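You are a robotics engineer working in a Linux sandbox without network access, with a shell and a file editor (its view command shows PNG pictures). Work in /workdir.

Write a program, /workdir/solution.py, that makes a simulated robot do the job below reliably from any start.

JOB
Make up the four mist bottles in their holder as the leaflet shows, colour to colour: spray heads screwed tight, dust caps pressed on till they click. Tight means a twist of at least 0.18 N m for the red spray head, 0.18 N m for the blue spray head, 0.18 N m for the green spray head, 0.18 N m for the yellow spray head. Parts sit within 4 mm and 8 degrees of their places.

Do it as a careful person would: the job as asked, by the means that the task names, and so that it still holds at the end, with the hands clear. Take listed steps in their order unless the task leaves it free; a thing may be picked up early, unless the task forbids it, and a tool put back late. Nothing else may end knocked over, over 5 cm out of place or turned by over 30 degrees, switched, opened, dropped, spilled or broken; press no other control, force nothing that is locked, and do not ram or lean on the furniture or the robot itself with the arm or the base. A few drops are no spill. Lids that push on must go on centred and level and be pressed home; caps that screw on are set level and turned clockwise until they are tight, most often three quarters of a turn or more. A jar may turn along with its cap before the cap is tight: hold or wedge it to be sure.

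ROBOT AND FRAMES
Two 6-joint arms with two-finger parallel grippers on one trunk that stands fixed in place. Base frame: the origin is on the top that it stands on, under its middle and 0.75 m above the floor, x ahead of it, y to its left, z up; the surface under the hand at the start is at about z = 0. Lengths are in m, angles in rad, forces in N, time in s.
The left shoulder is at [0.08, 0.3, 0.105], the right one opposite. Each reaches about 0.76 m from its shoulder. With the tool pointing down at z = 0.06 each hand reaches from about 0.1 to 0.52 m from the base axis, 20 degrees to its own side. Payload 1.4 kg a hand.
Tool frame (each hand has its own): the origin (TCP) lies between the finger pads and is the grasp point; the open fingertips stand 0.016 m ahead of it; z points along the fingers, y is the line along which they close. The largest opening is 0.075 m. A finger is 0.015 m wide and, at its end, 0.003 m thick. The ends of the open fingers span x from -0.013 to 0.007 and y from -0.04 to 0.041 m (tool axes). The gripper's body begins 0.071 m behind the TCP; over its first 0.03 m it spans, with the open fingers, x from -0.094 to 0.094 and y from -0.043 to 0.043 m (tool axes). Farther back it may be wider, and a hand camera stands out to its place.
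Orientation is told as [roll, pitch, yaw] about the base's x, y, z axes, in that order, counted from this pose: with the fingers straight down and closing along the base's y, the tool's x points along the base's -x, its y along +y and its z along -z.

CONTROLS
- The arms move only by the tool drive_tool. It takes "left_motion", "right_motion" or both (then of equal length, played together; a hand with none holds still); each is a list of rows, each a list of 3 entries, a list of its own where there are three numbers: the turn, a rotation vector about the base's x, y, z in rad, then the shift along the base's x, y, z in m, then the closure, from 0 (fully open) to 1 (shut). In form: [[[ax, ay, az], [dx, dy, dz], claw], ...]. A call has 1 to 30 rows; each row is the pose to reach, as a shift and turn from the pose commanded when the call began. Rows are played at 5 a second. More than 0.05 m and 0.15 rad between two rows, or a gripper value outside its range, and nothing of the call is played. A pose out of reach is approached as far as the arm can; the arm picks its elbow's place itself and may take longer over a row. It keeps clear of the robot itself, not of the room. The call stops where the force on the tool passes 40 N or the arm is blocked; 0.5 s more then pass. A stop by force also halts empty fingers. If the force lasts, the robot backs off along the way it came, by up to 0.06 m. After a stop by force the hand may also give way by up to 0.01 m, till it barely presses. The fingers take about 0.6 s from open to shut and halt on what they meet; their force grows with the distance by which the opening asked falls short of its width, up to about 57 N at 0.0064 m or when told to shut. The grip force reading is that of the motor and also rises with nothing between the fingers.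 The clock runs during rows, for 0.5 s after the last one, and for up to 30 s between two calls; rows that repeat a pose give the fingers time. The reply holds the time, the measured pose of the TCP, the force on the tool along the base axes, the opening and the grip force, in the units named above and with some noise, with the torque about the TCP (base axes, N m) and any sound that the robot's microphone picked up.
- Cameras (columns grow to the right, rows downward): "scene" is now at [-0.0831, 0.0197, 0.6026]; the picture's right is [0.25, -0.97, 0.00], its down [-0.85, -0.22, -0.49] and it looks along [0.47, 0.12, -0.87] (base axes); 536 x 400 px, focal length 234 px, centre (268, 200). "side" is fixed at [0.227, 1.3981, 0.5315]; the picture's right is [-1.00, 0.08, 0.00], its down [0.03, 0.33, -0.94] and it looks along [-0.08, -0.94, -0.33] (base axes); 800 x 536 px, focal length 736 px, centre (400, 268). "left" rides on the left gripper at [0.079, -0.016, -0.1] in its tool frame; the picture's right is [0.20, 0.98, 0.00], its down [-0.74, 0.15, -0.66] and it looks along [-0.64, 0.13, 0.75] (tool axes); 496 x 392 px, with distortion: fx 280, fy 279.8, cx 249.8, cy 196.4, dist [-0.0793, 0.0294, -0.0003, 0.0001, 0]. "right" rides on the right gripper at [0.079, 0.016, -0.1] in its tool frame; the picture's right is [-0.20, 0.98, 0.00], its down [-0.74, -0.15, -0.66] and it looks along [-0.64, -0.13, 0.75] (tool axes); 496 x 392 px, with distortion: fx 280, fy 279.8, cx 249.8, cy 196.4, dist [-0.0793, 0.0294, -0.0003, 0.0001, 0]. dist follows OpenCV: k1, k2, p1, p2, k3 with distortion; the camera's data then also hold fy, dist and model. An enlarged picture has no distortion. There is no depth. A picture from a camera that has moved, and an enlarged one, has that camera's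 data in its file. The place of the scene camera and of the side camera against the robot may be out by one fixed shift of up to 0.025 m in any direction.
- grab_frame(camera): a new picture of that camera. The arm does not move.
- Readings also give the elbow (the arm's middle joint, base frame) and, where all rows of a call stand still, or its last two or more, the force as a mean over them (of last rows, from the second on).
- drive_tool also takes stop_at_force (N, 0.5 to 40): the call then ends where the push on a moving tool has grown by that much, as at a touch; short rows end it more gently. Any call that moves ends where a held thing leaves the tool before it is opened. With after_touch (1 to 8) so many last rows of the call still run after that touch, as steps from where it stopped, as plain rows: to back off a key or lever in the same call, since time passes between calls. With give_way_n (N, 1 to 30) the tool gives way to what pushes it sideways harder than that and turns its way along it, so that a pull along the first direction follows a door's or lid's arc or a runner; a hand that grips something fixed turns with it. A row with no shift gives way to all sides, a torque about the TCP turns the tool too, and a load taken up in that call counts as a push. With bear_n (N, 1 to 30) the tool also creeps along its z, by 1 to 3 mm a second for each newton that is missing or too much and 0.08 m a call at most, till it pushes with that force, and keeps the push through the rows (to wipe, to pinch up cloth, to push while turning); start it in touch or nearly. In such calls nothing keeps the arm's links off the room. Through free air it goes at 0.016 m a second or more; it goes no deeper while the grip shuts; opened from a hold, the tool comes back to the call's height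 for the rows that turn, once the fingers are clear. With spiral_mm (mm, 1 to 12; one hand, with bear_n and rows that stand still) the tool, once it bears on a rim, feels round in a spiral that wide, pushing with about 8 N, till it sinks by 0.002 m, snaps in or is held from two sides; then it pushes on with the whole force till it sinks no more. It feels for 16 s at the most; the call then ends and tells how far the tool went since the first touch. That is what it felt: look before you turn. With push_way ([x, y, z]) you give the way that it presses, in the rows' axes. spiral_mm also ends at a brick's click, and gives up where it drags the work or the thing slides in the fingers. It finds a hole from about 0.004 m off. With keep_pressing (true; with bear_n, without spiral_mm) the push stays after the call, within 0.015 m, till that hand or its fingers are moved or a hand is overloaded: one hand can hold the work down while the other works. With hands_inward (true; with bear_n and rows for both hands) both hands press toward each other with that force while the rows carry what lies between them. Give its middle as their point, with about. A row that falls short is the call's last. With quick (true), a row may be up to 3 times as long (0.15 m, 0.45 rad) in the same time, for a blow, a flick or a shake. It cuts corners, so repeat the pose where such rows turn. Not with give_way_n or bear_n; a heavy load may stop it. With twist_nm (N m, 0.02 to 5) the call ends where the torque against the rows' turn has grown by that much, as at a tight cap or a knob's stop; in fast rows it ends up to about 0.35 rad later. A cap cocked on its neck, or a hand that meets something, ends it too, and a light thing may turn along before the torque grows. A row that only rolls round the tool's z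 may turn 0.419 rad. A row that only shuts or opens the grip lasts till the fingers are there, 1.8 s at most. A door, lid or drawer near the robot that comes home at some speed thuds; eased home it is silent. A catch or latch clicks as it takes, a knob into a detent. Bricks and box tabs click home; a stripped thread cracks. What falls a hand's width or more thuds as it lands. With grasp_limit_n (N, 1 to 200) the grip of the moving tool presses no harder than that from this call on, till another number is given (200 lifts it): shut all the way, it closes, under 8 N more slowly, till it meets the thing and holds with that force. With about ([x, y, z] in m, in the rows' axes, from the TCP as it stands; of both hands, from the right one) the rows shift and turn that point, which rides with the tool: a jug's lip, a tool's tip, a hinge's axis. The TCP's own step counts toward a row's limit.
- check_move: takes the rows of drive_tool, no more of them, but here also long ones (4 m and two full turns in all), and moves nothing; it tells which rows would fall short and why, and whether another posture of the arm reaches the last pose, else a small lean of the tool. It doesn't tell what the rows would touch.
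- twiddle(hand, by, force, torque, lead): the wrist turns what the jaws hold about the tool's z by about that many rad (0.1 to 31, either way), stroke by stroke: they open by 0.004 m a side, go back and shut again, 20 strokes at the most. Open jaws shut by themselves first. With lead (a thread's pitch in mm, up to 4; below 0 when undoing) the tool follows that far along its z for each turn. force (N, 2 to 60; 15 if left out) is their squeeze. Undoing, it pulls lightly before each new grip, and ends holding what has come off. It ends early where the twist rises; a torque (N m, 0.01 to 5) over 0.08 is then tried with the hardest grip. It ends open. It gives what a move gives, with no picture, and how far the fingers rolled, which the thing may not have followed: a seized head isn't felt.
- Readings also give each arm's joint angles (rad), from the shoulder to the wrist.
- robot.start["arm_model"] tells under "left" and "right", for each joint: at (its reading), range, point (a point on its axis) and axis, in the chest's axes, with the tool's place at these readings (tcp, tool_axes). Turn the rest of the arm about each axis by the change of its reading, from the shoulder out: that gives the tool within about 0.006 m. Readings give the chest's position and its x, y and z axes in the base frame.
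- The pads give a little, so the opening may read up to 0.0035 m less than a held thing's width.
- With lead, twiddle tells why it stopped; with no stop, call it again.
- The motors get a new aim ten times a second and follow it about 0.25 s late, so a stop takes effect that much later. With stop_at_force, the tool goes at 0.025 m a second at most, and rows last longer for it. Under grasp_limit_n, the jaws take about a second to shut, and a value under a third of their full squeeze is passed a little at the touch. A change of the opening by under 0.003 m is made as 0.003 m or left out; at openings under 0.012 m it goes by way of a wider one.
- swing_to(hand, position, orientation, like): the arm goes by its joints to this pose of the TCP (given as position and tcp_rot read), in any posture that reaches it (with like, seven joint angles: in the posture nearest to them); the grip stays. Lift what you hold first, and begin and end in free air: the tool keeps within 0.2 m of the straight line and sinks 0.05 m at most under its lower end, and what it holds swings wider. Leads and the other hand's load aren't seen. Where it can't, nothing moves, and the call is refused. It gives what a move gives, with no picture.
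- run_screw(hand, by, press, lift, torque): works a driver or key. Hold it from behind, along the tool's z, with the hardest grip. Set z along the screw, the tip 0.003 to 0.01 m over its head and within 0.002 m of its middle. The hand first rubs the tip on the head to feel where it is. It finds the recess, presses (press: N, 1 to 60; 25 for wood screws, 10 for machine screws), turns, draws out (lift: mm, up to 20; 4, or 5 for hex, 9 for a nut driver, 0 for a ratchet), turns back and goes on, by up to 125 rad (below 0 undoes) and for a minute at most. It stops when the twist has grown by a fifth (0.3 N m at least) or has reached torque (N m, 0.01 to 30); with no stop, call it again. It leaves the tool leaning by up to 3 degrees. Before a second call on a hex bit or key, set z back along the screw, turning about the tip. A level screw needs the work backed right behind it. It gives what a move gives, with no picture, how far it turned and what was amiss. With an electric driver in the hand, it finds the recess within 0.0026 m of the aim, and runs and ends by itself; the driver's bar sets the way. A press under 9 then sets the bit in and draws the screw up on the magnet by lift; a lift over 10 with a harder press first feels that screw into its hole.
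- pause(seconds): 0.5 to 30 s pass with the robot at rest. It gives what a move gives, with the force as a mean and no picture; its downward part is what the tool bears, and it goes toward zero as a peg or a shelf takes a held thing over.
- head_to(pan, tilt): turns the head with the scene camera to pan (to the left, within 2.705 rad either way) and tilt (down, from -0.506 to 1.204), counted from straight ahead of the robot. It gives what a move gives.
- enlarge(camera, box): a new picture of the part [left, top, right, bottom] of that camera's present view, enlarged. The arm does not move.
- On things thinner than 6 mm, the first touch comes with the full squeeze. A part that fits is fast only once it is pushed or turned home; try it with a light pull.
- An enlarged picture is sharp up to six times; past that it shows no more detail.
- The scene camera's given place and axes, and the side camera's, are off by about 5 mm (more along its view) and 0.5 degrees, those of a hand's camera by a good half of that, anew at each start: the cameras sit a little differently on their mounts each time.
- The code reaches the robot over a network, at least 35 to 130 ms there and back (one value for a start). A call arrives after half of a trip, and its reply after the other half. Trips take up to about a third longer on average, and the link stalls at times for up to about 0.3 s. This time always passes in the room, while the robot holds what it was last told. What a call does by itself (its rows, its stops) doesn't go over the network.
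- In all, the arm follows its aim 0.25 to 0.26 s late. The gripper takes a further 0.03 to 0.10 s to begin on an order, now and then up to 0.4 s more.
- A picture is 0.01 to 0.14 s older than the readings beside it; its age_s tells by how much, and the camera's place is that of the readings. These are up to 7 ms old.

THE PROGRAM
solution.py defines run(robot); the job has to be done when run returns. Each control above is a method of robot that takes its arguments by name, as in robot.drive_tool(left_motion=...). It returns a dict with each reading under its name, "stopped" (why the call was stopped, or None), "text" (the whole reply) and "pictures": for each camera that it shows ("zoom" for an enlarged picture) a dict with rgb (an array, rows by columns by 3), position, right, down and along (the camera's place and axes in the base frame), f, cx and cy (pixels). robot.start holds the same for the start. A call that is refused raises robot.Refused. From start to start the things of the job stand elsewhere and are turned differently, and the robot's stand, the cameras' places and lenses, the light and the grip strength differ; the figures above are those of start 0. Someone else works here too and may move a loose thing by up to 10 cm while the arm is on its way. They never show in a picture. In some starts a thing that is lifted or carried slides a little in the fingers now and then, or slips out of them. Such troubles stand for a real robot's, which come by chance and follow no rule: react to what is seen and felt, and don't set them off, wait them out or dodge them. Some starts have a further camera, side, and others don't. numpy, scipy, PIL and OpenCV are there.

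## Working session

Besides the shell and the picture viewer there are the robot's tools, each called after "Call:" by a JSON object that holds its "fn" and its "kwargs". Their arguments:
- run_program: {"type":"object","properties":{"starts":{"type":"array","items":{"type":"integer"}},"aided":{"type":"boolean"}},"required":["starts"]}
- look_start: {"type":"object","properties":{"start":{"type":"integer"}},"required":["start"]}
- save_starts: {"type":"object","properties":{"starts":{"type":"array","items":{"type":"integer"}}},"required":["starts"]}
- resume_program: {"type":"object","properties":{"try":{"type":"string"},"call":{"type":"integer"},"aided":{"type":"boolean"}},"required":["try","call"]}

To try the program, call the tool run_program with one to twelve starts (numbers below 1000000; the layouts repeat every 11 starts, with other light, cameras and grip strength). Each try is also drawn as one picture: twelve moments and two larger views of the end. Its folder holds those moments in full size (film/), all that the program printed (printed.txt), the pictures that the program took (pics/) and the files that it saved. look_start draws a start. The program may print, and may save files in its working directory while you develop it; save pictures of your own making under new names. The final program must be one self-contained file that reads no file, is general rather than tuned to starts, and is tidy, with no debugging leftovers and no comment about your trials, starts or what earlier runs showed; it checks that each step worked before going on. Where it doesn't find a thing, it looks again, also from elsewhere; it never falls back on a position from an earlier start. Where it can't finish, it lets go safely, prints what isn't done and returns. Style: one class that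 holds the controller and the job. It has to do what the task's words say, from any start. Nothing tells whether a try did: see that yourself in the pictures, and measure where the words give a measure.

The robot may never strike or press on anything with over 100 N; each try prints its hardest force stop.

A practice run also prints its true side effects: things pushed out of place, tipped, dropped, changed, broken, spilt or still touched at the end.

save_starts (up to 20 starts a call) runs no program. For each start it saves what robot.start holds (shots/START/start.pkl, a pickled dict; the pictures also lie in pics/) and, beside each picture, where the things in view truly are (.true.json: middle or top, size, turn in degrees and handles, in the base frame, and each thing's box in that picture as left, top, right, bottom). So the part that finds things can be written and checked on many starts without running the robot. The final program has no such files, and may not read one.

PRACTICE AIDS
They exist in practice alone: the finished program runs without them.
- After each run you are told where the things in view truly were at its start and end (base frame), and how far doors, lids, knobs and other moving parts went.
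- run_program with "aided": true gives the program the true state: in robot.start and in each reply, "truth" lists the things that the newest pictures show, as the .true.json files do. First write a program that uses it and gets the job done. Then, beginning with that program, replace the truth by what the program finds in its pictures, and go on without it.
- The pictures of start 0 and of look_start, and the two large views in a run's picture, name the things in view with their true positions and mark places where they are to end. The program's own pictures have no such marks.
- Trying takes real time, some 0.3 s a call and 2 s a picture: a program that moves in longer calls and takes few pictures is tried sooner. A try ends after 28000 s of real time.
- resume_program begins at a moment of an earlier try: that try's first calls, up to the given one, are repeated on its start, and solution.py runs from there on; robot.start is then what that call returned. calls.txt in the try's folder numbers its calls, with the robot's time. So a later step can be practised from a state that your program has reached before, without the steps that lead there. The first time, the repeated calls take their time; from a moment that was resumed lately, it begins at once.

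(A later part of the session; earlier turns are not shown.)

```bash
cd /workdir; cat src/b_vision.py src/b2_plan.py
```

```text
# ---------------------------------------------------------------- pictures

HUES = {"red": (0, 14), "blue": (218, 12), "green": (132, 22), "yellow": (43, 10)}    # middle, half width
PALEST = {"red": 0.35, "blue": 0.36, "green": 0.3, "yellow": 0.47}
BORDER = 48


def white_balance(rgb):
    pixels = rgb.reshape(-1, 3).astype(np.float32)
    top = pixels.max(1)
    greyish = (top > np.percentile(top, 45)) & (np.ptp(pixels, axis=1) < 0.36 * top)
    return 150 / np.median(pixels[greyish] if greyish.sum() > 500 else pixels + 1, axis=0)


def camera_pose(picture):
    axes = np.array([picture["right"], picture["down"], picture["along"]]).T
    return pose(picture["position"], Rotation.from_matrix(axes).as_matrix())


def project(view, points):
    local = (points - view.pose[:3, 3]) @ view.pose[:3, :3]
    return local[..., :2] / np.maximum(local[..., 2:], 1e-3) * view.f + view.centre


def in_frame(view, pixels, border=3):
    return ((pixels > border) & (pixels < np.array(view.rgb.shape[1::-1]) - 1 - border)).all(-1)


def on_level(view, pixels, height):
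    """Where the rays through these pixels meet a level plane."""
    rays = np.c_[(np.atleast_2d(pixels) - view.centre) / view.f, np.ones(len(np.atleast_2d(pixels)))]
    rays = rays @ view.pose[:3, :3].T
    return view.pose[:3, 3] + rays * (height - view.pose[2, 3]) / np.minimum(rays[:, 2:], -1e-3)


def sample(image, pixels):
    flat = pixels.astype(np.float32).reshape(-1, pixels.shape[-2], 2)
    values = cv2.remap(image, flat, None, cv2.INTER_LINEAR, borderMode=cv2.BORDER_REPLICATE)
    return values.reshape(pixels.shape[:-1] + image.shape[2:])


def layer(view, colour=None):
    """How much of a colour each pixel holds, or its brightness."""
    if colour not in view.layers:
        if colour is None:
            view.layers[colour] = view.rgb.mean(2)
        else:
            hue, saturation, value = cv2.split(cv2.cvtColor(view.rgb, cv2.COLOR_RGB2HSV))
            off = abs((hue - HUES[colour][0] + 180) % 360 - 180) - HUES[colour][1]
            view.layers[colour] = saturation * value * np.clip(1 - off / 12, 0, 1)
    return view.layers[colour]


def colour_mask(view, colour):
    return layer(view, colour) > PALEST[colour] * (view.rgb.max(2) + 10)


def slopes(view, colour, tone, shrink):
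    """The picture's gradient at a coarser scale, saturating at unit length, with a blank border."""
    key = (colour if tone == TINT else None, tone, shrink)
    if key not in view.layers:
        image = cv2.resize(layer(view, key[0]), None, fx=1 / shrink, fy=1 / shrink, interpolation=cv2.INTER_AREA)
        image = cv2.GaussianBlur(image, (0, 0), 0.9)
        slope = np.array([cv2.Sobel(image, -1, *order, scale=1 / 8) for order in ((1, 0), (0, 1))])
        slope /= np.sqrt((slope ** 2).sum(0) + (6, 5, 2)[tone] ** 2)
        view.layers[key] = np.pad(slope, [(0, 0), (BORDER, BORDER), (BORDER, BORDER)])
    return view.layers[key]


def pierce(planes, eye, targets):
    """For each target and convex solid, the share of the way from the eye at which the ray enters."""
    rates = np.tensordot(targets - eye, planes[..., :3], (1, 2))
    crossings = -(planes[..., :3] @ eye + planes[..., 3]) / np.where(rates == 0, 1e-12, rates)
    enter = np.where(rates < 0, crossings, -np.inf).max(-1)
    leave = np.where(rates >= 0, crossings, np.inf).min(-1)
    return np.where((enter < leave) & (enter > 0), enter, np.inf)


def outline(view, form, frame, screens):
    """The rows of a shape's edges that should show in this view, with `screens` in the way."""
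    eye = inverse(frame)[:3] @ view.pose[:, 3]
    edges = form.edges
    sight = unit(eye - edges[:, :3])
    facing = (edges[:, 6:9] * sight).sum(1), (edges[:, 9:12] * sight).sum(1)
    edges = edges[np.where(edges[:, 16] > 0, facing[0] > 0.25, facing[0] * facing[1] < 0)]
    edges = edges[in_frame(view, project(view, carry(frame, edges[:, :3])))]
    points, marked = edges[:, :3], edges[:, 16] > 0
    across = unit(np.cross(edges[:, 3:6], points - eye))
    across *= np.sign((across * edges[:, 12:15]).sum(1, keepdims=True))
    shown = np.linalg.norm(np.cross(edges[:, 3:6], unit(points - eye)), axis=1) > 0.15
    probes = np.where(marked[:, None], points + 0.0005 * edges[:, 6:9], points + 0.0004 * across)
    shown &= pierce(form.planes, eye, probes).min(1) > np.where(marked, 1, 10)
    if len(screens):
        for side in (-0.001, 0.001):
            probes = carry(frame, points + side * across + ~marked[:, None] * 0.004 * unit(eye - points))
            shown &= pierce(screens, view.pose[:3, 3], probes).min(1) > 1
    return edges[shown]


def trace(view, edges, frame):
    """Pixels of edge points, their outward normals, and how a step of the frame moves them."""
    points = carry(frame, edges[:, :3])
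    pixels = project(view, points)
    along, outward = (project(view, carry(frame, edges[:, :3] + 1e-4 * edges[:, k:k + 3])) - pixels for k in (3, 12))
    normals = unit(along[:, ::-1] * (1, -1))
    normals *= np.sign((normals * outward).sum(1, keepdims=True))
    local = (points - view.pose[:3, 3]) @ view.pose[:3, :3]
    pull = np.c_[normals, -(normals * local[:, :2]).sum(1) / local[:, 2]] * view.f / local[:, 2:]
    pull = pull @ view.pose[:3, :3].T
    return pixels, normals, np.hstack([pull, np.cross(points - frame[:3, 3], pull)])


def best_shift(view, colour, edges, pixels, normals, spread, shrink):
    """The shift in pixels that lays an outline best on the picture, and its score from 0 to 1."""
    reach = np.minimum(np.ceil(3 * np.sqrt(np.diag(spread)) / shrink), BORDER - 4).astype(int) + 1
    shifts = np.stack(np.meshgrid(*(np.arange(-r, r + 1) for r in reach)), axis=-1)
    score = np.zeros(shifts.shape[:2], np.float32)
    weights = np.where(edges[:, 15] == TINT, 2, 1).astype(np.float32)
    for tone in np.unique(edges[:, 15]).astype(int):
        chosen = edges[:, 15] == tone
        columns, rows = (np.round((pixels[chosen] + 0.5) / shrink - 0.5).astype(int) + BORDER - reach).T
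        dx, dy = (np.lib.stride_tricks.sliding_window_view(field, score.shape)[rows, columns]
                  for field in slopes(view, colour, tone, shrink))
        nx, ny = normals[chosen].T.astype(np.float32)[..., None, None]
        agree = nx * dx + ny * dy
        if tone == PLAIN:
            agree = agree ** 2 - (nx * dy - ny * dx) ** 2
        else:
            agree *= abs(agree) * (-1 if tone == TINT else 1)
        score += np.tensordot(weights[chosen] / weights.sum(), agree, 1)
    odds = np.einsum("ijk,kl,ijl->ij", shifts, np.linalg.inv(spread / shrink ** 2 + np.eye(2)), shifts)
    best = np.unravel_index(np.argmax(score - 0.012 * odds), score.shape)
    return shifts[best] * shrink, float(score[best])


def find_edges(view, colour, edges, pixels, normals, reach):
    """Offsets along the normals to the likeliest edges within reach, and how clear each is."""
    span = math.ceil(reach.max()) + 1
    steps = np.arange(-span - 1, span + 2)
    lines = pixels[:, None] + steps[:, None] * normals[:, None]
    lines = np.stack([lines + k * normals[:, None, ::-1] * (1, -1) for k in (-2, -1, 0, 1, 2)])
    change = np.gradient(sample(view.rgb, lines).mean(0), axis=1)[:, 1:-1]
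    strength = np.sqrt((change ** 2).mean(2))
    tones = edges[:, 15:16]
    if (tones == TINT).any():
        fading = -np.gradient(sample(layer(view, colour), lines).mean(0), axis=1)[:, 1:-1].clip(None, 0)
        strength = np.where(tones == TINT, 0.7 * fading + strength * np.clip(fading / 4, 0.15, 0.7), strength)
    strength = np.where(tones == DARK, change.mean(2).clip(0), strength)
    before, middle, after = strength[:, :-2], strength[:, 1:-1], strength[:, 2:]
    offsets = steps[2:-2] + (after - before) / np.maximum(2 * (2 * middle - before - after), 1e-6)
    clarity = np.where((middle >= before) & (middle > after), 1 - np.exp(-(middle / view.grain[tones.astype(int)]) ** 2), 0)
    appeal = clarity * middle ** 0.5 * np.exp(-2 * (offsets / reach[:, None]) ** 2)
    pick = np.arange(len(pixels)), appeal.argmax(1)
    return np.where(appeal[pick] > 0, offsets[pick], 0), np.where(appeal[pick] > 0, clarity[pick], 0)


def rough_fit(view, colour, edges, frame, doubt):
    """Tries shifts, and turns where they matter; gives a step, its score and the doubt left."""
    edges = edges[::len(edges) // 120 + 1]
    middle = carry(frame, edges[:, :3]).mean(0)
    drift = np.array([project(view, middle + 1e-4 * axis) - project(view, middle) for axis in np.eye(3)]).T / 1e-4
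    drift = drift @ lever(middle - frame[:3, 3])[:3]
    spread = drift @ doubt @ drift.T + np.eye(2) * 0.25
    gain = doubt @ drift.T @ np.linalg.inv(spread)
    rest = doubt - gain @ drift @ doubt
    pull = trace(view, edges, frame)[2]
    sizes, ways = np.linalg.eigh(pull @ rest @ pull.T / len(pull))
    sizes = np.sqrt(sizes.clip(1e-9))
    way = rest @ pull.T @ ways[:, -1] / sizes[-1] / math.sqrt(len(pull))
    shrink = int(np.clip(max(math.sqrt(np.diag(spread).max()) / 14, sizes[-1] / 3, sizes[-2] / 1.2), 1, 8))
    count = min(int(2.4 * sizes[-1] / shrink), 7)
    tries = []
    for share in np.linspace(-2.6, 2.6, 2 * count + 1) if count > 1 else [0]:
        pixels, normals, _ = trace(view, edges, nudged(frame, share * way))
        inside = in_frame(view, pixels)
        if inside.sum() >= 5:
            shift, score = best_shift(view, colour, edges[inside], pixels[inside], normals[inside], spread, shrink)
            tries.append((score * inside.mean() - 0.012 * share ** 2, share * way + gain @ shift))
    score, step = max(tries, key=lambda each: each[0], default=(0, np.zeros(6)))
    return step, score, rest - np.outer(way, way) * (1 - (1.3 / count) ** 2 if count > 1 else 0), shrink


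def fit(view, form, colour, frame, doubt, screens):
    """Fits a shape to a view, starting from a frame whose error has the covariance `doubt`."""
    edges = outline(view, form, frame, screens)
    if len(edges) < 10:
        return None
    scale = view.f / max((carry(frame, edges[:, :3]).mean(0) - view.pose[:3, 3]) @ view.pose[:3, 2], 0.02)
    step, _, rest, shrink = rough_fit(view, colour, edges, frame, doubt)
    bias, prior = 0.0, np.linalg.inv(doubt + 1e-10 * np.eye(6))
    noise = math.hypot(0.45, 0.00012 * scale)
    for round_ in range(7):
        if round_ in (0, 3):
            edges = outline(view, form, nudged(frame, step), screens)
            if len(edges) < 10:
                return None
        pixels, normals, pull = trace(view, edges, nudged(frame, step))
        loose = np.sqrt(np.einsum("ni,ij,nj->n", pull, rest, pull).clip(0))
        width = 1.5 * noise + np.minimum(loose + shrink, 8) * 0.5 ** round_
        offsets, clarity = find_edges(view, colour, edges, pixels, normals, 2 * width + 1)
        pull = np.c_[pull, edges[:, 16] == 0]
        misses = offsets - bias * pull[:, 6]
        weights = clarity / (1 + (misses / width) ** 2) ** 2 * min(1, 40 / len(edges)) / noise ** 2
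        information = (pull.T * weights) @ pull + np.diag([0] * 6 + [1 / (0.6 * noise) ** 2])
        evidence = (pull.T * weights) @ (offsets + pull[:, :6] @ step)
        solution = np.linalg.solve(information + np.pad(prior, (0, 1)), evidence)
        step, bias = solution[:6], solution[6]
    share = information[:6, 6] / information[6, 6]
    good = clarity * np.exp(-0.5 * (misses / (2 * noise)) ** 2)
    return Record(frame=nudged(frame, step), step=step, edges=edges, misses=misses, good=good, scale=scale,
                  quality=float(np.average(good, weights=np.where(edges[:, 15] == TINT, 2, 1))),
                  surprise=float(step @ prior @ step), evidence=evidence[:6] - share * evidence[6],
                  information=information[:6, :6] - np.outer(share, information[6, :6]))


def bar(start, end, count, brightness):
    return np.c_[np.linspace(start, end, count) / 1000, np.full(count, brightness)]


# Points on the large things, in mm, with their brightness against one another.
PATTERNS = {
    "holder": np.vstack([bar((-117, y, 39), (117, y, 39), 4, -1) for y in (-10, 0, 10)]
                        + [bar((-150, 0, 39), (150, 0, 39), 5, 0)] * 2
                        + [bar((-150, y, 39), (150, y, 39), 9, 0) for y in (-29, 29)]
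                        + [bar((-150, y, 20), (150, y, 20), 6, 1) for y in (-65, 65)]
                        + [bar((-190, 0, 20), (190, 0, 20), 2, 1)] * 2),
    "rack": np.vstack([bar((-72, y, 129), (72, y, 129), 4, 1) for y in (-4, 0, 4)]
                      + [bar((-92, y, 127), (92, y, 127), 5, 0) for y in (-9, 0, 9)]),
    "leaflet": np.vstack([bar((-195, 0, 287), (-15, 0, 287), 6, 0.5), bar((30, 0, 287), (195, 0, 287), 5, 1),
                          bar((-195, 0, 237), (195, 0, 237), 9, 1), bar((-185, 0, 192), (-125, 0, 192), 4, 0),
                          bar((-85, 0, 172), (185, 0, 172), 7, 0.5), bar((-195, 0, 147), (195, 0, 147), 9, 1),
                          bar((65, 0, 100), (195, 0, 100), 4, 1), bar((60, 0, 62), (190, 0, 62), 9, 0.1),
                          bar((-80, 0, 45), (30, 0, 45), 6, 0), bar((-195, 0, 14), (195, 0, 14), 9, 1)]),
}
CELLS = {"holder": 0.008, "rack": 0.006, "leaflet": 0.012}


def scan(view, pattern, rest, cell, keep=3):
    """The places on the table where a pattern of light and dark matches best."""
    points, wanted = carry(rest, pattern[:, :3]), unit(pattern[:, 3] - pattern[:, 3].mean())
    rim = math.ceil(np.linalg.norm(points[:, :2], axis=1).max() / cell)
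    xs, ys = (np.arange(round(a / cell) - rim, round(b / cell) + rim) * cell for a, b in ((-0.15, 0.8), (-0.9, 0.9)))
    image = np.log(cv2.GaussianBlur(layer(view), (0, 0), max(0.6, 0.5 * cell * view.f)) + 15)
    levels = {}
    for height in np.unique(points[:, 2]):
        pixels = project(view, np.stack(np.broadcast_arrays(xs[:, None], ys, height), axis=-1))
        levels[height] = np.where(in_frame(view, pixels), sample(image, pixels), np.float32(math.log(160)))
    size, peaks = (len(xs) - 2 * rim, len(ys) - 2 * rim), []
    for yaw in np.linspace(0, math.tau, round(math.tau * rim / 1.5), endpoint=False):
        offsets = np.round(carry(turn(2, yaw), points)[:, :2] / cell).astype(int) + rim
        values = np.array([levels[z][i:i + size[0], j:j + size[1]] for (i, j), z in zip(offsets, points[:, 2])])
        match = np.tensordot(wanted.astype(np.float32), values, 1) / np.sqrt(len(values) * (values.var(0) + 0.15 ** 2))
        i, j = np.unravel_index(match.argmax(), size)
        peaks.append((match[i, j], pose((xs[i + rim], ys[j + rim], 0)) @ turn(2, yaw) @ rest))
    found = []
    for match, frame in sorted(peaks, key=lambda peak: -peak[0]):
        if len(found) < keep and all(np.linalg.norm(frame[:3, 3] - other[:3, 3]) > 0.03 for _, other in found):
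            found.append((match, frame))
    return found


def blobs(view, colour, least):
    """The patches of a colour, largest first, as arrays of pixels."""
    count, labels, stats, _ = cv2.connectedComponentsWithStats(colour_mask(view, colour).astype(np.uint8))
    order = [index for index in np.argsort(-stats[:, 4]) if index and stats[index, 4] >= least]
    return [np.argwhere(labels == index)[:, ::-1].astype(float) for index in order]


def silhouette(view, form, frame, border=0):
    mask = np.zeros(view.rgb.shape[:2], np.uint8)
    for piece in form.solids:
        points = carry(frame, piece.corners)
        if ((points - view.pose[:3, 3]) @ view.pose[:3, 2]).min() > 0.02:
            hull = cv2.convexHull(np.round(project(view, points) * 4).astype(np.int32))
            cv2.fillConvexPoly(mask, hull, 1, shift=2)
            if border >= 1:
                cv2.polylines(mask, [hull], True, 1, int(2 * min(border, 40)), shift=2)
    return mask > 0


def unhidden(view, points, screens):
    return in_frame(view, project(view, points)) & (pierce(screens, view.pose[:3, 3], points).min(1, initial=2) > 1)


def coverage(view, kind, colour, result, patch, screens):
    """How well a fitted part and a patch of its colour cover one another, from 0 to 1."""
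    mask = silhouette(view, LABEL if kind == "bottle" else SHAPES[kind], result.frame, 1 + 0.001 * result.scale)
    inside = mask[tuple(patch.astype(int).T[::-1])].mean()
    if kind == "bottle":
        return inside * min(1, (len(patch) / max(mask.sum(), 1) / 0.25) ** 0.5)
    points = carry(result.frame, np.vstack([piece.skin[::9] * (0.7, 0.7, 0.9) for piece in SHAPES[kind].solids]))
    pixels = project(view, points[unhidden(view, points, screens)])
    filled = colour_mask(view, colour)[tuple(pixels.round().astype(int).T[::-1])]
    return inside ** 3 * min(1, filled.sum() / max(len(filled), len(points) / 2) / 0.9)


def bore_hint(view, frame, screens):
    """Above zero where a cap's shade says that its open end is at the frame's origin."""
    for sign, height in ((1, 0.0), (-1, 0.03)):
        sight = view.pose[:3, 3] - frame[:3, 3] - height * frame[:3, 2]
        facing = -sign * unit(sight) @ frame[:3, 2]
        inner, rim = (carry(frame, AROUND * radius + height * Z) for radius in (0.005, 0.0108))
        if facing > 0.2 and facing * view.f / np.linalg.norm(sight) > 350 and unhidden(view, inner, screens).all():
            inner, rim = (sample(view.rgb, project(view, points)).max(1) for points in (inner, rim))
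            return sign * facing * np.clip(4 * (0.86 - np.median(inner) / np.percentile(rim, 75)), -1, 1)
    return 0.0


def label_hint(view, frame, screens):
    """Above zero where the holder's labels say that its holes run in the order of the colours."""
    for sign, guess in ((1, frame), (-1, frame @ FLIPS["holder"])):
        sight = view.pose[:3, 3] - guess[:3, 3] + 0.036 * guess[:3, 1]
        facing = -unit(sight) @ guess[:3, 1]
        if facing * view.f / np.linalg.norm(sight) > 120:
            votes = []
            for colour, hole in zip(COLOURS, HOLES):
                points = carry(guess, hole + list(itertools.product((-0.027, -0.01, 0.01, 0.027), (-0.0365,),
                                                                    (0.012, 0.018, 0.025))))
                if unhidden(view, points, screens).all():
                    pixels = project(view, points)
                    tint = sample(layer(view, colour), pixels) / (sample(view.rgb, pixels).max(1) + 10)
                    votes.append(1 if np.percentile(tint, 65) > 0.17 else -1)
            return sign * facing * sum(votes) / 2
    return 0.0


HINTS = {"cap": bore_hint, "holder": label_hint}


# ---------------------------------------------------------------- grips and clearance

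PARK = np.array([0, -0.9, 2.0, -0.2, 0, 0])
SPINS = turn(2, np.radians(np.arange(0, 360, 10)))
PITCH = 0.0028
TIGHT = 0.25    # N m, well over what the job asks for


def style(stations, point, leans, best_lean, opening, back, lift, **more):
    """Grips at heights on a part's axis, with the tool leaning from that axis by some degrees."""
    grips = [pose(station * Z) @ turn(1, -math.radians(lean)) @ DOWN @ pose(-np.array(point))
             for station in stations for lean in leans]
    dislike = [0.15 * rank + 0.002 * abs(abs(lean) - best_lean) for rank in range(len(stations)) for lean in leans]
    return Record(grips=np.array(grips), dislike=np.array(dislike), opening=opening, back=back, lift=lift,
                  station=stations[0], **more)


# `entry` lists the heights over its seat at which a carried part is looked at and lined up.
STYLES = {
    "bottle": style((0.09, 0.07), (-0.004, 0, 0.003), range(-110, 111, 10), 25, 0.075, 0.075, 0.065,
                    width=0.046, force=20, entry=(0.043,)),
    "tube": style((0.1265,), (0.0005, 0, 0.0105), range(-110, 111, 10), 60, 0.03, 0.055, 0.138,
                  width=0.0098, force=15, entry=(0.125, 0.02)),
    "head": style((0.009,), (-0.002, 0, 0.008), range(-130, 131, 10), 85, 0.05, 0.055, 0.06,
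                  width=0.03, force=20, entry=(0.028, 0.011)),
    "cap": style((0.017,), (-0.002, 0, 0.009), range(-130, 131, 10), 80, 0.044, 0.055, 0.06,
                 width=0.0233, force=20, entry=(0.03,)),
    "screw": style((0.0105,), (-0.003, 0, 0.008), range(0, 51, 5), 0, 0.046, 0.045, 0.01, width=0.03),
    "press": style((0.03,), (0.004, 0, 0.0154), range(0, 61, 10), 15, 0.0, 0.02, 0.03),
}
SEATS = {"bottle": pose(0.005 * Z), "tube": pose(0.019 * Z), "head": pose(0.129 * Z), "cap": pose(0.02 * Z)}
HEAD_HOME, CAP_HOME = 0.12, 0.0187    # heights on the bottle and on the head when screwed and pressed home


def spun(frames):
    """Frames of round parts turned about their axes in steps, the first with its y level."""
    level = frames @ turn(2, np.arctan2(frames[..., 2, 1], frames[..., 2, 0]))
    return level[..., None, :, :] @ SPINS


def obstacles(bodies):
    """The solids of some bodies as arrays, each solid about its own middle."""
    pieces = [(piece, frame) for _, form, frame in bodies for piece in form.solids]
    return Record(inverse=inverse(np.array([frame @ pose(piece.middle) for piece, frame in pieces])),
                  sizes=np.array([np.r_[piece.half, piece.taper] for piece, _ in pieces]))


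def distances(points, sizes):
    """Signed distances from points, given in the solids' frames, to boxes and cones."""
    (x, y, z), (a, b, c, taper) = np.moveaxis(points, -1, 0), np.moveaxis(sizes, -1, 0)
    radial = (np.hypot(x, y) - a + abs(taper) * c - taper * np.clip(z, -c, c)) / np.hypot(1, taper)
    boxy = np.isnan(taper)
    gaps = np.where(boxy, abs(x) - a, radial), np.where(boxy, abs(y) - b, -1), abs(z) - c
    return np.sqrt(sum(gap.clip(0) ** 2 for gap in gaps)) + functools.reduce(np.maximum, gaps).clip(None, 0)


def clearance(arm, joints, gap, world, load=None, enough=0.025):
    """The room round an arm and its load in many postures, less a pad that grows away from the fingertips."""
    frames = link_frames(arm.base, joints)
    least = np.full(len(joints), enough)
    own = obstacles([(arm, form, pose()) for link, form in LIMBS if link < 2])
    places = np.concatenate([np.broadcast_to(world.inverse, (len(joints),) + world.inverse.shape),
                             own.inverse @ inverse(frames[:, [1, 0]])], axis=1)
    sizes = np.vstack([world.sizes, own.sizes + [[0, 0, 0, 0], [0.022, 0.022, 0.02, 0]]])
    for link, form, offset in arm_shapes(arm.side, gap)[:-1] + ([(6, load.form, load.local)] if load else []):
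        placed = frames[:, link] @ offset
        count = len(sizes) if link == 6 else len(world.sizes)
        centres = np.einsum("nmij,nj->nmi", places[:, :count, :3], placed @ np.r_[form.middle, 1])
        rows, columns = np.nonzero(distances(centres, sizes[:count]) < form.radius + 0.012 + least[:, None].clip(0))
        local = places[rows, columns] @ placed[rows]
        for piece in form.solids:
            pad = 0.012 if link < 6 else max(0, -0.07 * offset[2] @ np.r_[piece.middle, 1])
            apart = distances(local[:, :3] @ np.r_[piece.middle, 1], sizes[columns]) - np.linalg.norm(piece.half)
            near = (apart - pad < least[rows]) & (least[rows] > -0.01)
            apart = distances(carry(local[near], piece.skin), sizes[columns[near], None]).min(1, initial=1)
            np.minimum.at(least, rows[near], apart - pad)
    return least


def joint_line(start, end, step=0.04):
    return np.linspace(start, end, math.ceil(abs(end - start).max() / step) + 2)


def longest_run(flags):
    """Indices of the longest stretch of true flags round a circle."""
    runs = [list(group) for good, group in itertools.groupby(range(2 * len(flags)), lambda i: flags[i % len(flags)])
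            if good]
    return np.array(max(runs, key=len, default=[]), int)[:len(flags)] % len(flags)
```

```bash
cd /workdir; cat src/c_est.py src/d_see.py
```

```text
class MistBottleJob:
    """The controller of both arms and the job that they do."""

    def __init__(self, robot):
        self.robot = robot
        self.errors, self.covariance = np.zeros(0), np.zeros((0, 0))
        self.scene_slot = self.add_errors([0.015] * 3 + [0.003, 0.003, 0.005] + [0.007] * 3)
        self.gains = {name: white_balance(picture["rgb"]) for name, picture in robot.start["pictures"].items()}
        self.random = np.random.default_rng(1)
        self.snaps = 0
        self.things = []
        self.arms = [self.new_arm("left", 1), self.new_arm("right", -1)]
        self.note(robot.start)
        self.lenses = {name: self.as_view(name, robot.start["pictures"][name]) for name in ("scene", "left", "right")}
        self.leaflet, self.holder, self.rack, self.jaws = map(self.add_thing, ("leaflet", "holder", "rack", "jaws"))
        self.bottles, self.heads, self.caps = ([self.add_thing(kind, colour) for colour in COLOURS]
                                               for kind in ("bottle", "head", "cap"))
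        self.tubes = [self.add_thing("tube") for _ in SLOTS]

    def new_arm(self, name, side):
        arm = Record(name=name, kind="arm", side=side, base=np.array([0.06, 0.3 * side, 0.105]), held=None,
                     joints=None, aim=None, gap=0.075, claw=0.0, grip=None,
                     offsets=self.add_errors([0.02, 0.03, 0.035, 0.035, 0.03, 0.03]),
                     sag=self.add_errors([1e-5, 0.003, 0.004, 0.01, 0.01, 0.01]),
                     drift=self.add_errors(DRIFT),
                     mount=self.add_errors([0.0018, 0.0018, 0.0035] + [0.003] * 3))
        self.errors[arm.sag] = SAG
        return arm

    def note(self, reply):
        """Takes in the readings of a reply."""
        self.snaps += any(line.startswith("heard") and ("snap" in line or "click" in line)
                          for line in reply.get("text", "").splitlines())
        for arm in self.arms:
            q = reply[arm.name + "_joint angles"]
            joints = np.array([-arm.side * q[0], q[1], q[3], q[4], arm.side * (math.pi / 2 - q[5]), -arm.side * q[6]])
            tool = pose(reply[arm.name + "_position"], Rotation.from_euler(
                "xyz", reply[arm.name + "_tcp_rot"]).as_matrix()) @ DOWN
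            finer = solve_joints(arm.base, tool)
            if abs(finer - joints).max() < 0.003:
                joints = finer
            if arm.joints is not None and abs(joints - arm.joints).max() > 0.004:
                kept = np.exp(-np.linalg.norm(joints - arm.joints) / 1.5)
                self.errors[arm.drift] *= kept
                self.rewrite(arm.drift, kept * self.selector(arm.drift), DRIFT * math.sqrt(1 - kept ** 2))
            arm.joints, arm.gap = joints, reply[arm.name + "_finger_gap"]
        return reply

    # ------------------------------------------------------------ the filter

    def add_errors(self, sigmas):
        start, count = len(self.errors), len(sigmas)
        self.errors = np.r_[self.errors, np.zeros(count)]
        self.covariance = np.pad(self.covariance, (0, count))
        self.covariance[start:, start:] = np.diag(np.square(sigmas))
        return slice(start, start + count)

    def selector(self, slot):
        return np.eye(slot.stop - slot.start, len(self.errors), slot.start)

    def rewrite(self, slot, rows, sigmas):
        """Makes the errors in a slot a linear mix of all errors, plus fresh noise."""
        cross = rows @ self.covariance
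        self.covariance[slot], self.covariance[:, slot] = cross, cross.T
        self.covariance[slot, slot] = cross @ rows.T + np.diag(np.square(sigmas))

    def loosen(self, thing, sigmas):
        self.rewrite(thing.slot, self.selector(thing.slot), sigmas)

    def joint_errors(self, arm, joints):
        torques = weight_torques(link_frames(arm.base, joints))
        return self.errors[arm.offsets] + self.errors[arm.drift] + self.errors[arm.sag] * torques

    def true_joints(self, arm):
        return arm.joints + self.joint_errors(arm, arm.joints)

    def frame(self, node):
        """Where a hand or a thing is believed to be."""
        if node is None:
            return pose()
        if node.kind == "arm":
            return tool_pose(node.base, self.true_joints(node))
        return self.frame(node.parent) @ node.local

    def locate(self, node):
        """Its frame, and how the filter's errors move that frame."""
        if node is None:
            return pose(), np.zeros((6, len(self.errors)))
        if node.kind == "arm":
            frames = link_frames(node.base, self.true_joints(node))
            rows = (self.selector(node.offsets) + self.selector(node.drift)
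                    + weight_torques(frames)[:, None] * self.selector(node.sag))
            return frames[6], jacobian(frames, frames[6, :3, 3]) @ rows
        parent, rows = self.locate(node.parent)
        frame = parent @ node.local
        return frame, lever(frame[:3, 3] - parent[:3, 3]) @ rows + twice(parent[:3, :3]) @ self.selector(node.slot)

    def locate_camera(self, view):
        if view.arm is None:
            shift, mount = np.split(self.errors[self.scene_slot], [3])
            own_shift, own_mount = np.split(self.selector(self.scene_slot), [3])
            frame = pose(shift) @ view.given @ nudged(pose(), mount)
            return frame, np.pad(own_shift, ((0, 3), (0, 0))) + twice(frame[:3, :3]) @ own_mount
        hand, rows = self.locate(view.arm)
        frame = hand @ CAMERA_MOUNTS[view.arm.name] @ nudged(pose(), self.errors[view.arm.mount])
        return frame, lever(frame[:3, 3] - hand[:3, 3]) @ rows + twice(frame[:3, :3]) @ self.selector(view.arm.mount)

    def relative(self, located, reference):
        """How the errors move one located frame against another, and the covariance of that."""
        rows = located[1] - lever(located[0][:3, 3] - reference[0][:3, 3]) @ reference[1]
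        return rows, rows @ self.covariance @ rows.T

    def correct(self, rows, information, evidence):
        cross = self.covariance @ rows.T
        gain = cross @ np.linalg.inv(np.eye(len(rows)) + information @ rows @ cross)
        self.errors += gain @ evidence
        self.covariance -= gain @ information @ cross.T
        self.covariance = (self.covariance + self.covariance.T) / 2
        for thing in self.things:
            thing.local = nudged(thing.local, self.errors[thing.slot])
            self.errors[thing.slot] = 0

    def add_thing(self, kind, colour=None):
        thing = Record(slot=self.add_errors([0.01] * 6), kind=kind, colour=colour, form=SHAPES[kind],
                       name=" ".join(filter(None, (colour, NAMES[kind]))),
                       known=False, parent=None, local=pose(), sense=0.0, done=False, tries=0)
        self.things.append(thing)
        return thing

    def put(self, thing, parent, local, sigmas):
        """Sets a thing's pose on a parent afresh."""
        thing.parent, thing.local, thing.known = parent, local, True
        self.rewrite(thing.slot, 0 * self.selector(thing.slot), sigmas)

    def hand_over(self, thing, parent):
        """Lets a thing ride on another parent from where it now is."""
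        located, base = self.locate(thing), self.locate(parent)
        thing.parent, thing.local = parent, inverse(base[0]) @ located[0]
        self.rewrite(thing.slot, twice(base[0][:3, :3].T) @ self.relative(located, base)[0], np.zeros(6))

    def flip(self, thing):
        """Turns a thing that looks alike either way end for end."""
        flipped = thing.local @ FLIPS[thing.kind]
        self.rewrite(thing.slot, lever(flipped[:3, 3] - thing.local[:3, 3]) @ self.selector(thing.slot), np.zeros(6))
        thing.local, thing.sense = flipped, -thing.sense

    # ------------------------------------------------------------ seeing

    def as_view(self, camera, picture):
        arm = next((arm for arm in self.arms if arm.name == camera), None)
        rgb = picture["rgb"].astype(np.float32) * self.gains[camera].astype(np.float32)
        rough = rgb.mean(2) - cv2.blur(rgb.mean(2), (5, 5))
        view = Record(name=camera, arm=arm, rgb=rgb, f=picture["f"], given=camera_pose(picture), layers={},
                      centre=np.array([picture["cx"], picture["cy"]]) - 0.5,
                      grain=np.array([5, 4, 1.2]) + np.median(abs(rough)))
        view.pose = self.locate_camera(view)[0]
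        return view

    def shoot(self, camera, points=None, margin=0.012):
        """A picture of a camera's whole view, or enlarged round some points."""
        lens = self.lenses[camera]
        size = np.array(lens.rgb.shape[1::-1])
        half = middle = size / 2
        if points is not None:
            lens.pose = self.locate_camera(lens)[0]
            around = points[:, None] + margin * np.vstack([lens.pose[:3, :2].T, -lens.pose[:3, :2].T])
            pixels = project(lens, around.reshape(-1, 3)).clip(0, size)
            half = size * np.clip((np.ptp(pixels, axis=0) / size).max(), 1 / 6, 1) / 2
            middle = np.clip((pixels.min(0) + pixels.max(0)) / 2, half, size - half)
        box = [round(float(edge)) for edge in np.r_[middle - half, middle + half]]
        return self.as_view(camera, self.robot.enlarge(camera=camera, box=box)["pictures"]["zoom"])

    def turn_head(self, pan, tilt):
        self.note(self.robot.head_to(pan=float(pan), tilt=float(np.clip(tilt, 0, 1.2))))
        self.lenses["scene"] = self.shoot("scene")
        return self.lenses["scene"]

    def face(self, points):
        """Turns the head to some points unless they are well in view."""
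        lens = self.lenses["scene"]
        if not in_frame(lens, project(lens, points), 50).all():
            sight = points.mean(0) - lens.pose[:3, 3]
            self.turn_head(np.clip(heading(sight), -1.3, 1.3), math.atan2(-sight[2], math.hypot(*sight[:2])))

    def bounds(self, *things):
        return np.vstack([carry(self.frame(thing), thing.form.corners) for thing in things])

    def bodies(self, parked=False):
        """All that is known to stand in the room, the robot too, as (owner, shape, frame)."""
        result = [(thing, thing.form, self.frame(thing)) for thing in self.things if thing.known]
        if self.leaflet.known:
            result.append((self.leaflet, BACKDROP, self.frame(self.leaflet) @ inverse(EASEL)))
        for arm in self.arms:
            frames = link_frames(arm.base, PARK if parked else self.true_joints(arm))
            result += [(arm, form, frames[link] @ offset) for link, form, offset in arm_shapes(arm.side, arm.gap)]
        return result + [(None, form, frame) for form, frame in FIXTURES]

    def screens(self, view, owner, middle, radius):
        """Planes of the solids, other than the owner's, that may hide a ball from the camera."""
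        eye, found = view.pose[:3, 3], [np.zeros((0, FACETS + 2, 4))]
        for other, form, frame in self.bodies():
            centre = frame[:3] @ np.r_[form.middle, 1] - eye
            share = np.clip(centre @ (middle - eye) / np.sum((middle - eye) ** 2), 0, 1)
            near = np.linalg.norm(centre - share * (middle - eye)) < form.radius + radius
            if near and not (owner is not None and other is owner):
                found.append(form.planes @ inverse(frame))
        return np.concatenate(found)

    def measure(self, view, thing, extra=0):
        """Fits a thing in a view without believing it yet; `extra` widens the search."""
        camera, located = self.locate_camera(view), self.locate(thing)
        view.pose = camera[0]
        middle = located[0][:3] @ np.r_[thing.form.middle, 1]
        sight = middle - view.pose[:3, 3]
        field = math.atan2(math.hypot(*view.rgb.shape[:2]) / 2, view.f)
        axis = view.pose[:3, :3] @ np.r_[np.array(view.rgb.shape[1::-1]) / 2 - view.centre, view.f]
        if angle_between(sight, axis) > 1.3 * field + math.asin(min(1, thing.form.radius / np.linalg.norm(sight))):
            return None
        rows, doubt = self.relative(located, camera)
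        screens = self.screens(view, thing.parent if thing is self.jaws else thing, middle, thing.form.radius)
        result = fit(view, thing.form, thing.colour, located[0], doubt + np.diag(FIT_FLOOR ** 2 + extra ** 2), screens)
        if result:
            result.rows, result.screens = rows, screens
        return result

    def believe(self, result):
        temper = np.linalg.inv(np.eye(6) + result.information * FIT_FLOOR ** 2)
        self.correct(result.rows, temper @ result.information, temper @ result.evidence)

    def convincing(self, thing, result, stricter=0.0):
        return (result is not None and result.quality > GOOD_FIT[thing.kind] + stricter
                and result.surprise < 25 and result.good.sum() > 12)

    def see(self, view, wanted=(), leeway=np.array([0.004] * 3 + [0.08] * 3)):
        """Corrects the filter with every known thing that shows, and gives those things.

        A wanted thing that is not where it should be is sought within the leeway.
        """
        seen, order = [], list(GOOD_FIT)
        known = sorted((thing for thing in self.things if thing.known and thing.kind in order),
                       key=lambda thing: order.index(thing.kind))
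        for thing, extra in [(thing, 0) for thing in known] + [(thing, leeway) for thing in wanted]:
            if thing in seen or not thing.known:
                continue
            result = self.measure(view, thing, extra)
            if self.convincing(thing, result, 0.06 * np.any(extra)):
                self.loosen(thing, extra * np.ones(6))
                self.believe(result)
                self.tell_ends(view, thing, result)
                seen.append(thing)
        return seen

    def tell_ends(self, view, thing, result):
        """Gathers the evidence on which way round a loose cap or the holder lies."""
        if thing.kind in HINTS and thing.parent is None and abs(thing.sense) < 3:
            thing.sense += HINTS[thing.kind](view, result.frame, result.screens)
            if thing.sense < 0:
                self.flip(thing)

    def doubt(self, thing, reference, height=0.0):
        """The standard error, sideways, of a point on a thing's axis against another thing."""
        frame, rows = self.locate(thing)
        point = frame @ pose(height * Z), lever(height * frame[:3, 2]) @ rows
        return math.sqrt(np.trace(self.relative(point, self.locate(reference))[1][:2, :2]))

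    # ------------------------------------------------------------ finding

    def adopt(self, view, thing, frame, result):
        """Takes a thing to rest on the table as fitted, starting from that frame."""
        self.put(thing, None, frame, on_table(0.1, 1))
        result.rows = self.relative(self.locate(thing), self.locate_camera(view))[0]
        self.believe(result)
        thing.sense = 0.0

    def find_large(self, thing, views):
        """Seeks the leaflet, the holder or the rack by its pattern, and makes sure from nearer."""
        guesses = []
        for view in views:
            view.pose = self.locate_camera(view)[0]
            for match, frame in scan(view, PATTERNS[thing.kind], RESTS[thing.kind][0], CELLS[thing.kind]):
                for shift in (-0.048, 0, 0.048) if thing is self.rack else (0,):
                    self.put(thing, None, frame @ pose(shift * X), on_table(0.008, 0.05))
                    result = self.measure(view, thing)
                    if result and result.good.sum() > 20 and (thing is not self.leaflet or frame[0, 1] > 0.4):
                        guesses.append((match * result.quality, laid_down(thing.kind, result.frame)))
        for _, frame in sorted(guesses, key=lambda guess: -guess[0])[:4]:
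            self.put(thing, None, frame, on_table(0.008, 0.03))
            self.face(self.bounds(thing))
            view = self.shoot("scene", self.bounds(thing), 0.03)
            result = self.measure(view, thing)
            if self.convincing(thing, result):
                self.adopt(view, thing, frame, result)
                self.tell_ends(view, thing, result)
                return
        thing.known = False

    def strays(self, view, colour):
        """The patches of a colour that no known part explains and that may be a part on the table."""
        view.pose = self.locate_camera(view)[0]
        for patch in blobs(view, colour, 5):
            explained = np.zeros(len(patch), bool)
            for thing in self.things:
                if thing.known and thing.colour == colour:
                    border = 2 + 0.004 * view.f / np.linalg.norm(self.frame(thing)[:3, 3] - view.pose[:3, 3])
                    explained |= silhouette(view, thing.form, self.frame(thing), border)[tuple(patch.astype(int).T[::-1])]
            patch, spots = patch[~explained], []
            for height, area in ((0.014, 0.00012), (0.07, 0.0004)) if explained.mean() < 0.7 else ():
                spot = on_level(view, patch.mean(0), height)[0]
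                scale = view.f / ((spot - view.pose[:3, 3]) @ view.pose[:3, 2])
                reach = min(np.linalg.norm(spot - arm.base) for arm in self.arms)
                if area < len(patch) / scale ** 2 < 0.005 and reach < 0.74 and spot[0] > -0.12:
                    spots += [spot] * int(unhidden(view, spot[None] + 0.008 * Z, self.screens(view, None, spot, 0))[0])
            if spots:
                yield patch, np.array(spots)

    def identify(self, view, colour, patch):
        """Tries every loose part of a colour, in every way that it can rest, on a patch."""
        tries, middle = [], on_level(view, patch.mean(0), 0.04)[0]
        for thing in self.things:
            if thing.colour != colour or thing.known and thing.parent is not None:
                continue
            screens = self.screens(view, thing, middle, 0.12)
            for rest in RESTS[thing.kind]:
                spot = on_level(view, patch.mean(0), rest[2] @ (0, 0, MIDDLES[thing.kind], 1))[0] * (1, 1, 0)
                doubt = np.diag(on_table(0.011 if thing.kind == "bottle" else 0.003, 0.17) ** 2 + FIT_FLOOR ** 2)
                doubt[2, 2] += 0.002 ** 2
                yaws = [0] if is_upright(rest) else np.arange(0, math.pi if thing.kind == "cap" else math.tau, 0.449)
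                for frame in pose(spot) @ turn(2, np.array(yaws)) @ rest:
                    result = fit(view, thing.form, colour, frame, doubt, screens)
                    if self.convincing(thing, result):
                        result.screens = screens
                        score = result.quality * coverage(view, thing.kind, colour, result, patch, screens)
                        tries.append((score, thing, frame, result))
        score, thing, frame, result = max(tries, key=lambda each: each[0], default=(0, None, None, None))
        if score > (0.7 if thing and thing.known else 0.5):
            self.adopt(view, thing, frame, result)
            self.tell_ends(view, thing, result)

    def missing(self, colour):
        return [thing for thing in self.things if thing.colour == colour and not thing.known]

    def search(self, view):
        """Looks closely at the stray patches in a camera's present view while their colour is missing."""
        for colour in COLOURS:
            for _, spots in self.strays(view, colour) if self.missing(colour) else ():
                close = self.shoot(view.name, spots, 0.085)
                for patch, _ in self.strays(close, colour):
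                    if self.missing(colour) and in_frame(close, patch, 8).all():
                        self.identify(close, colour, patch)
                if not self.missing(colour):
                    break
```

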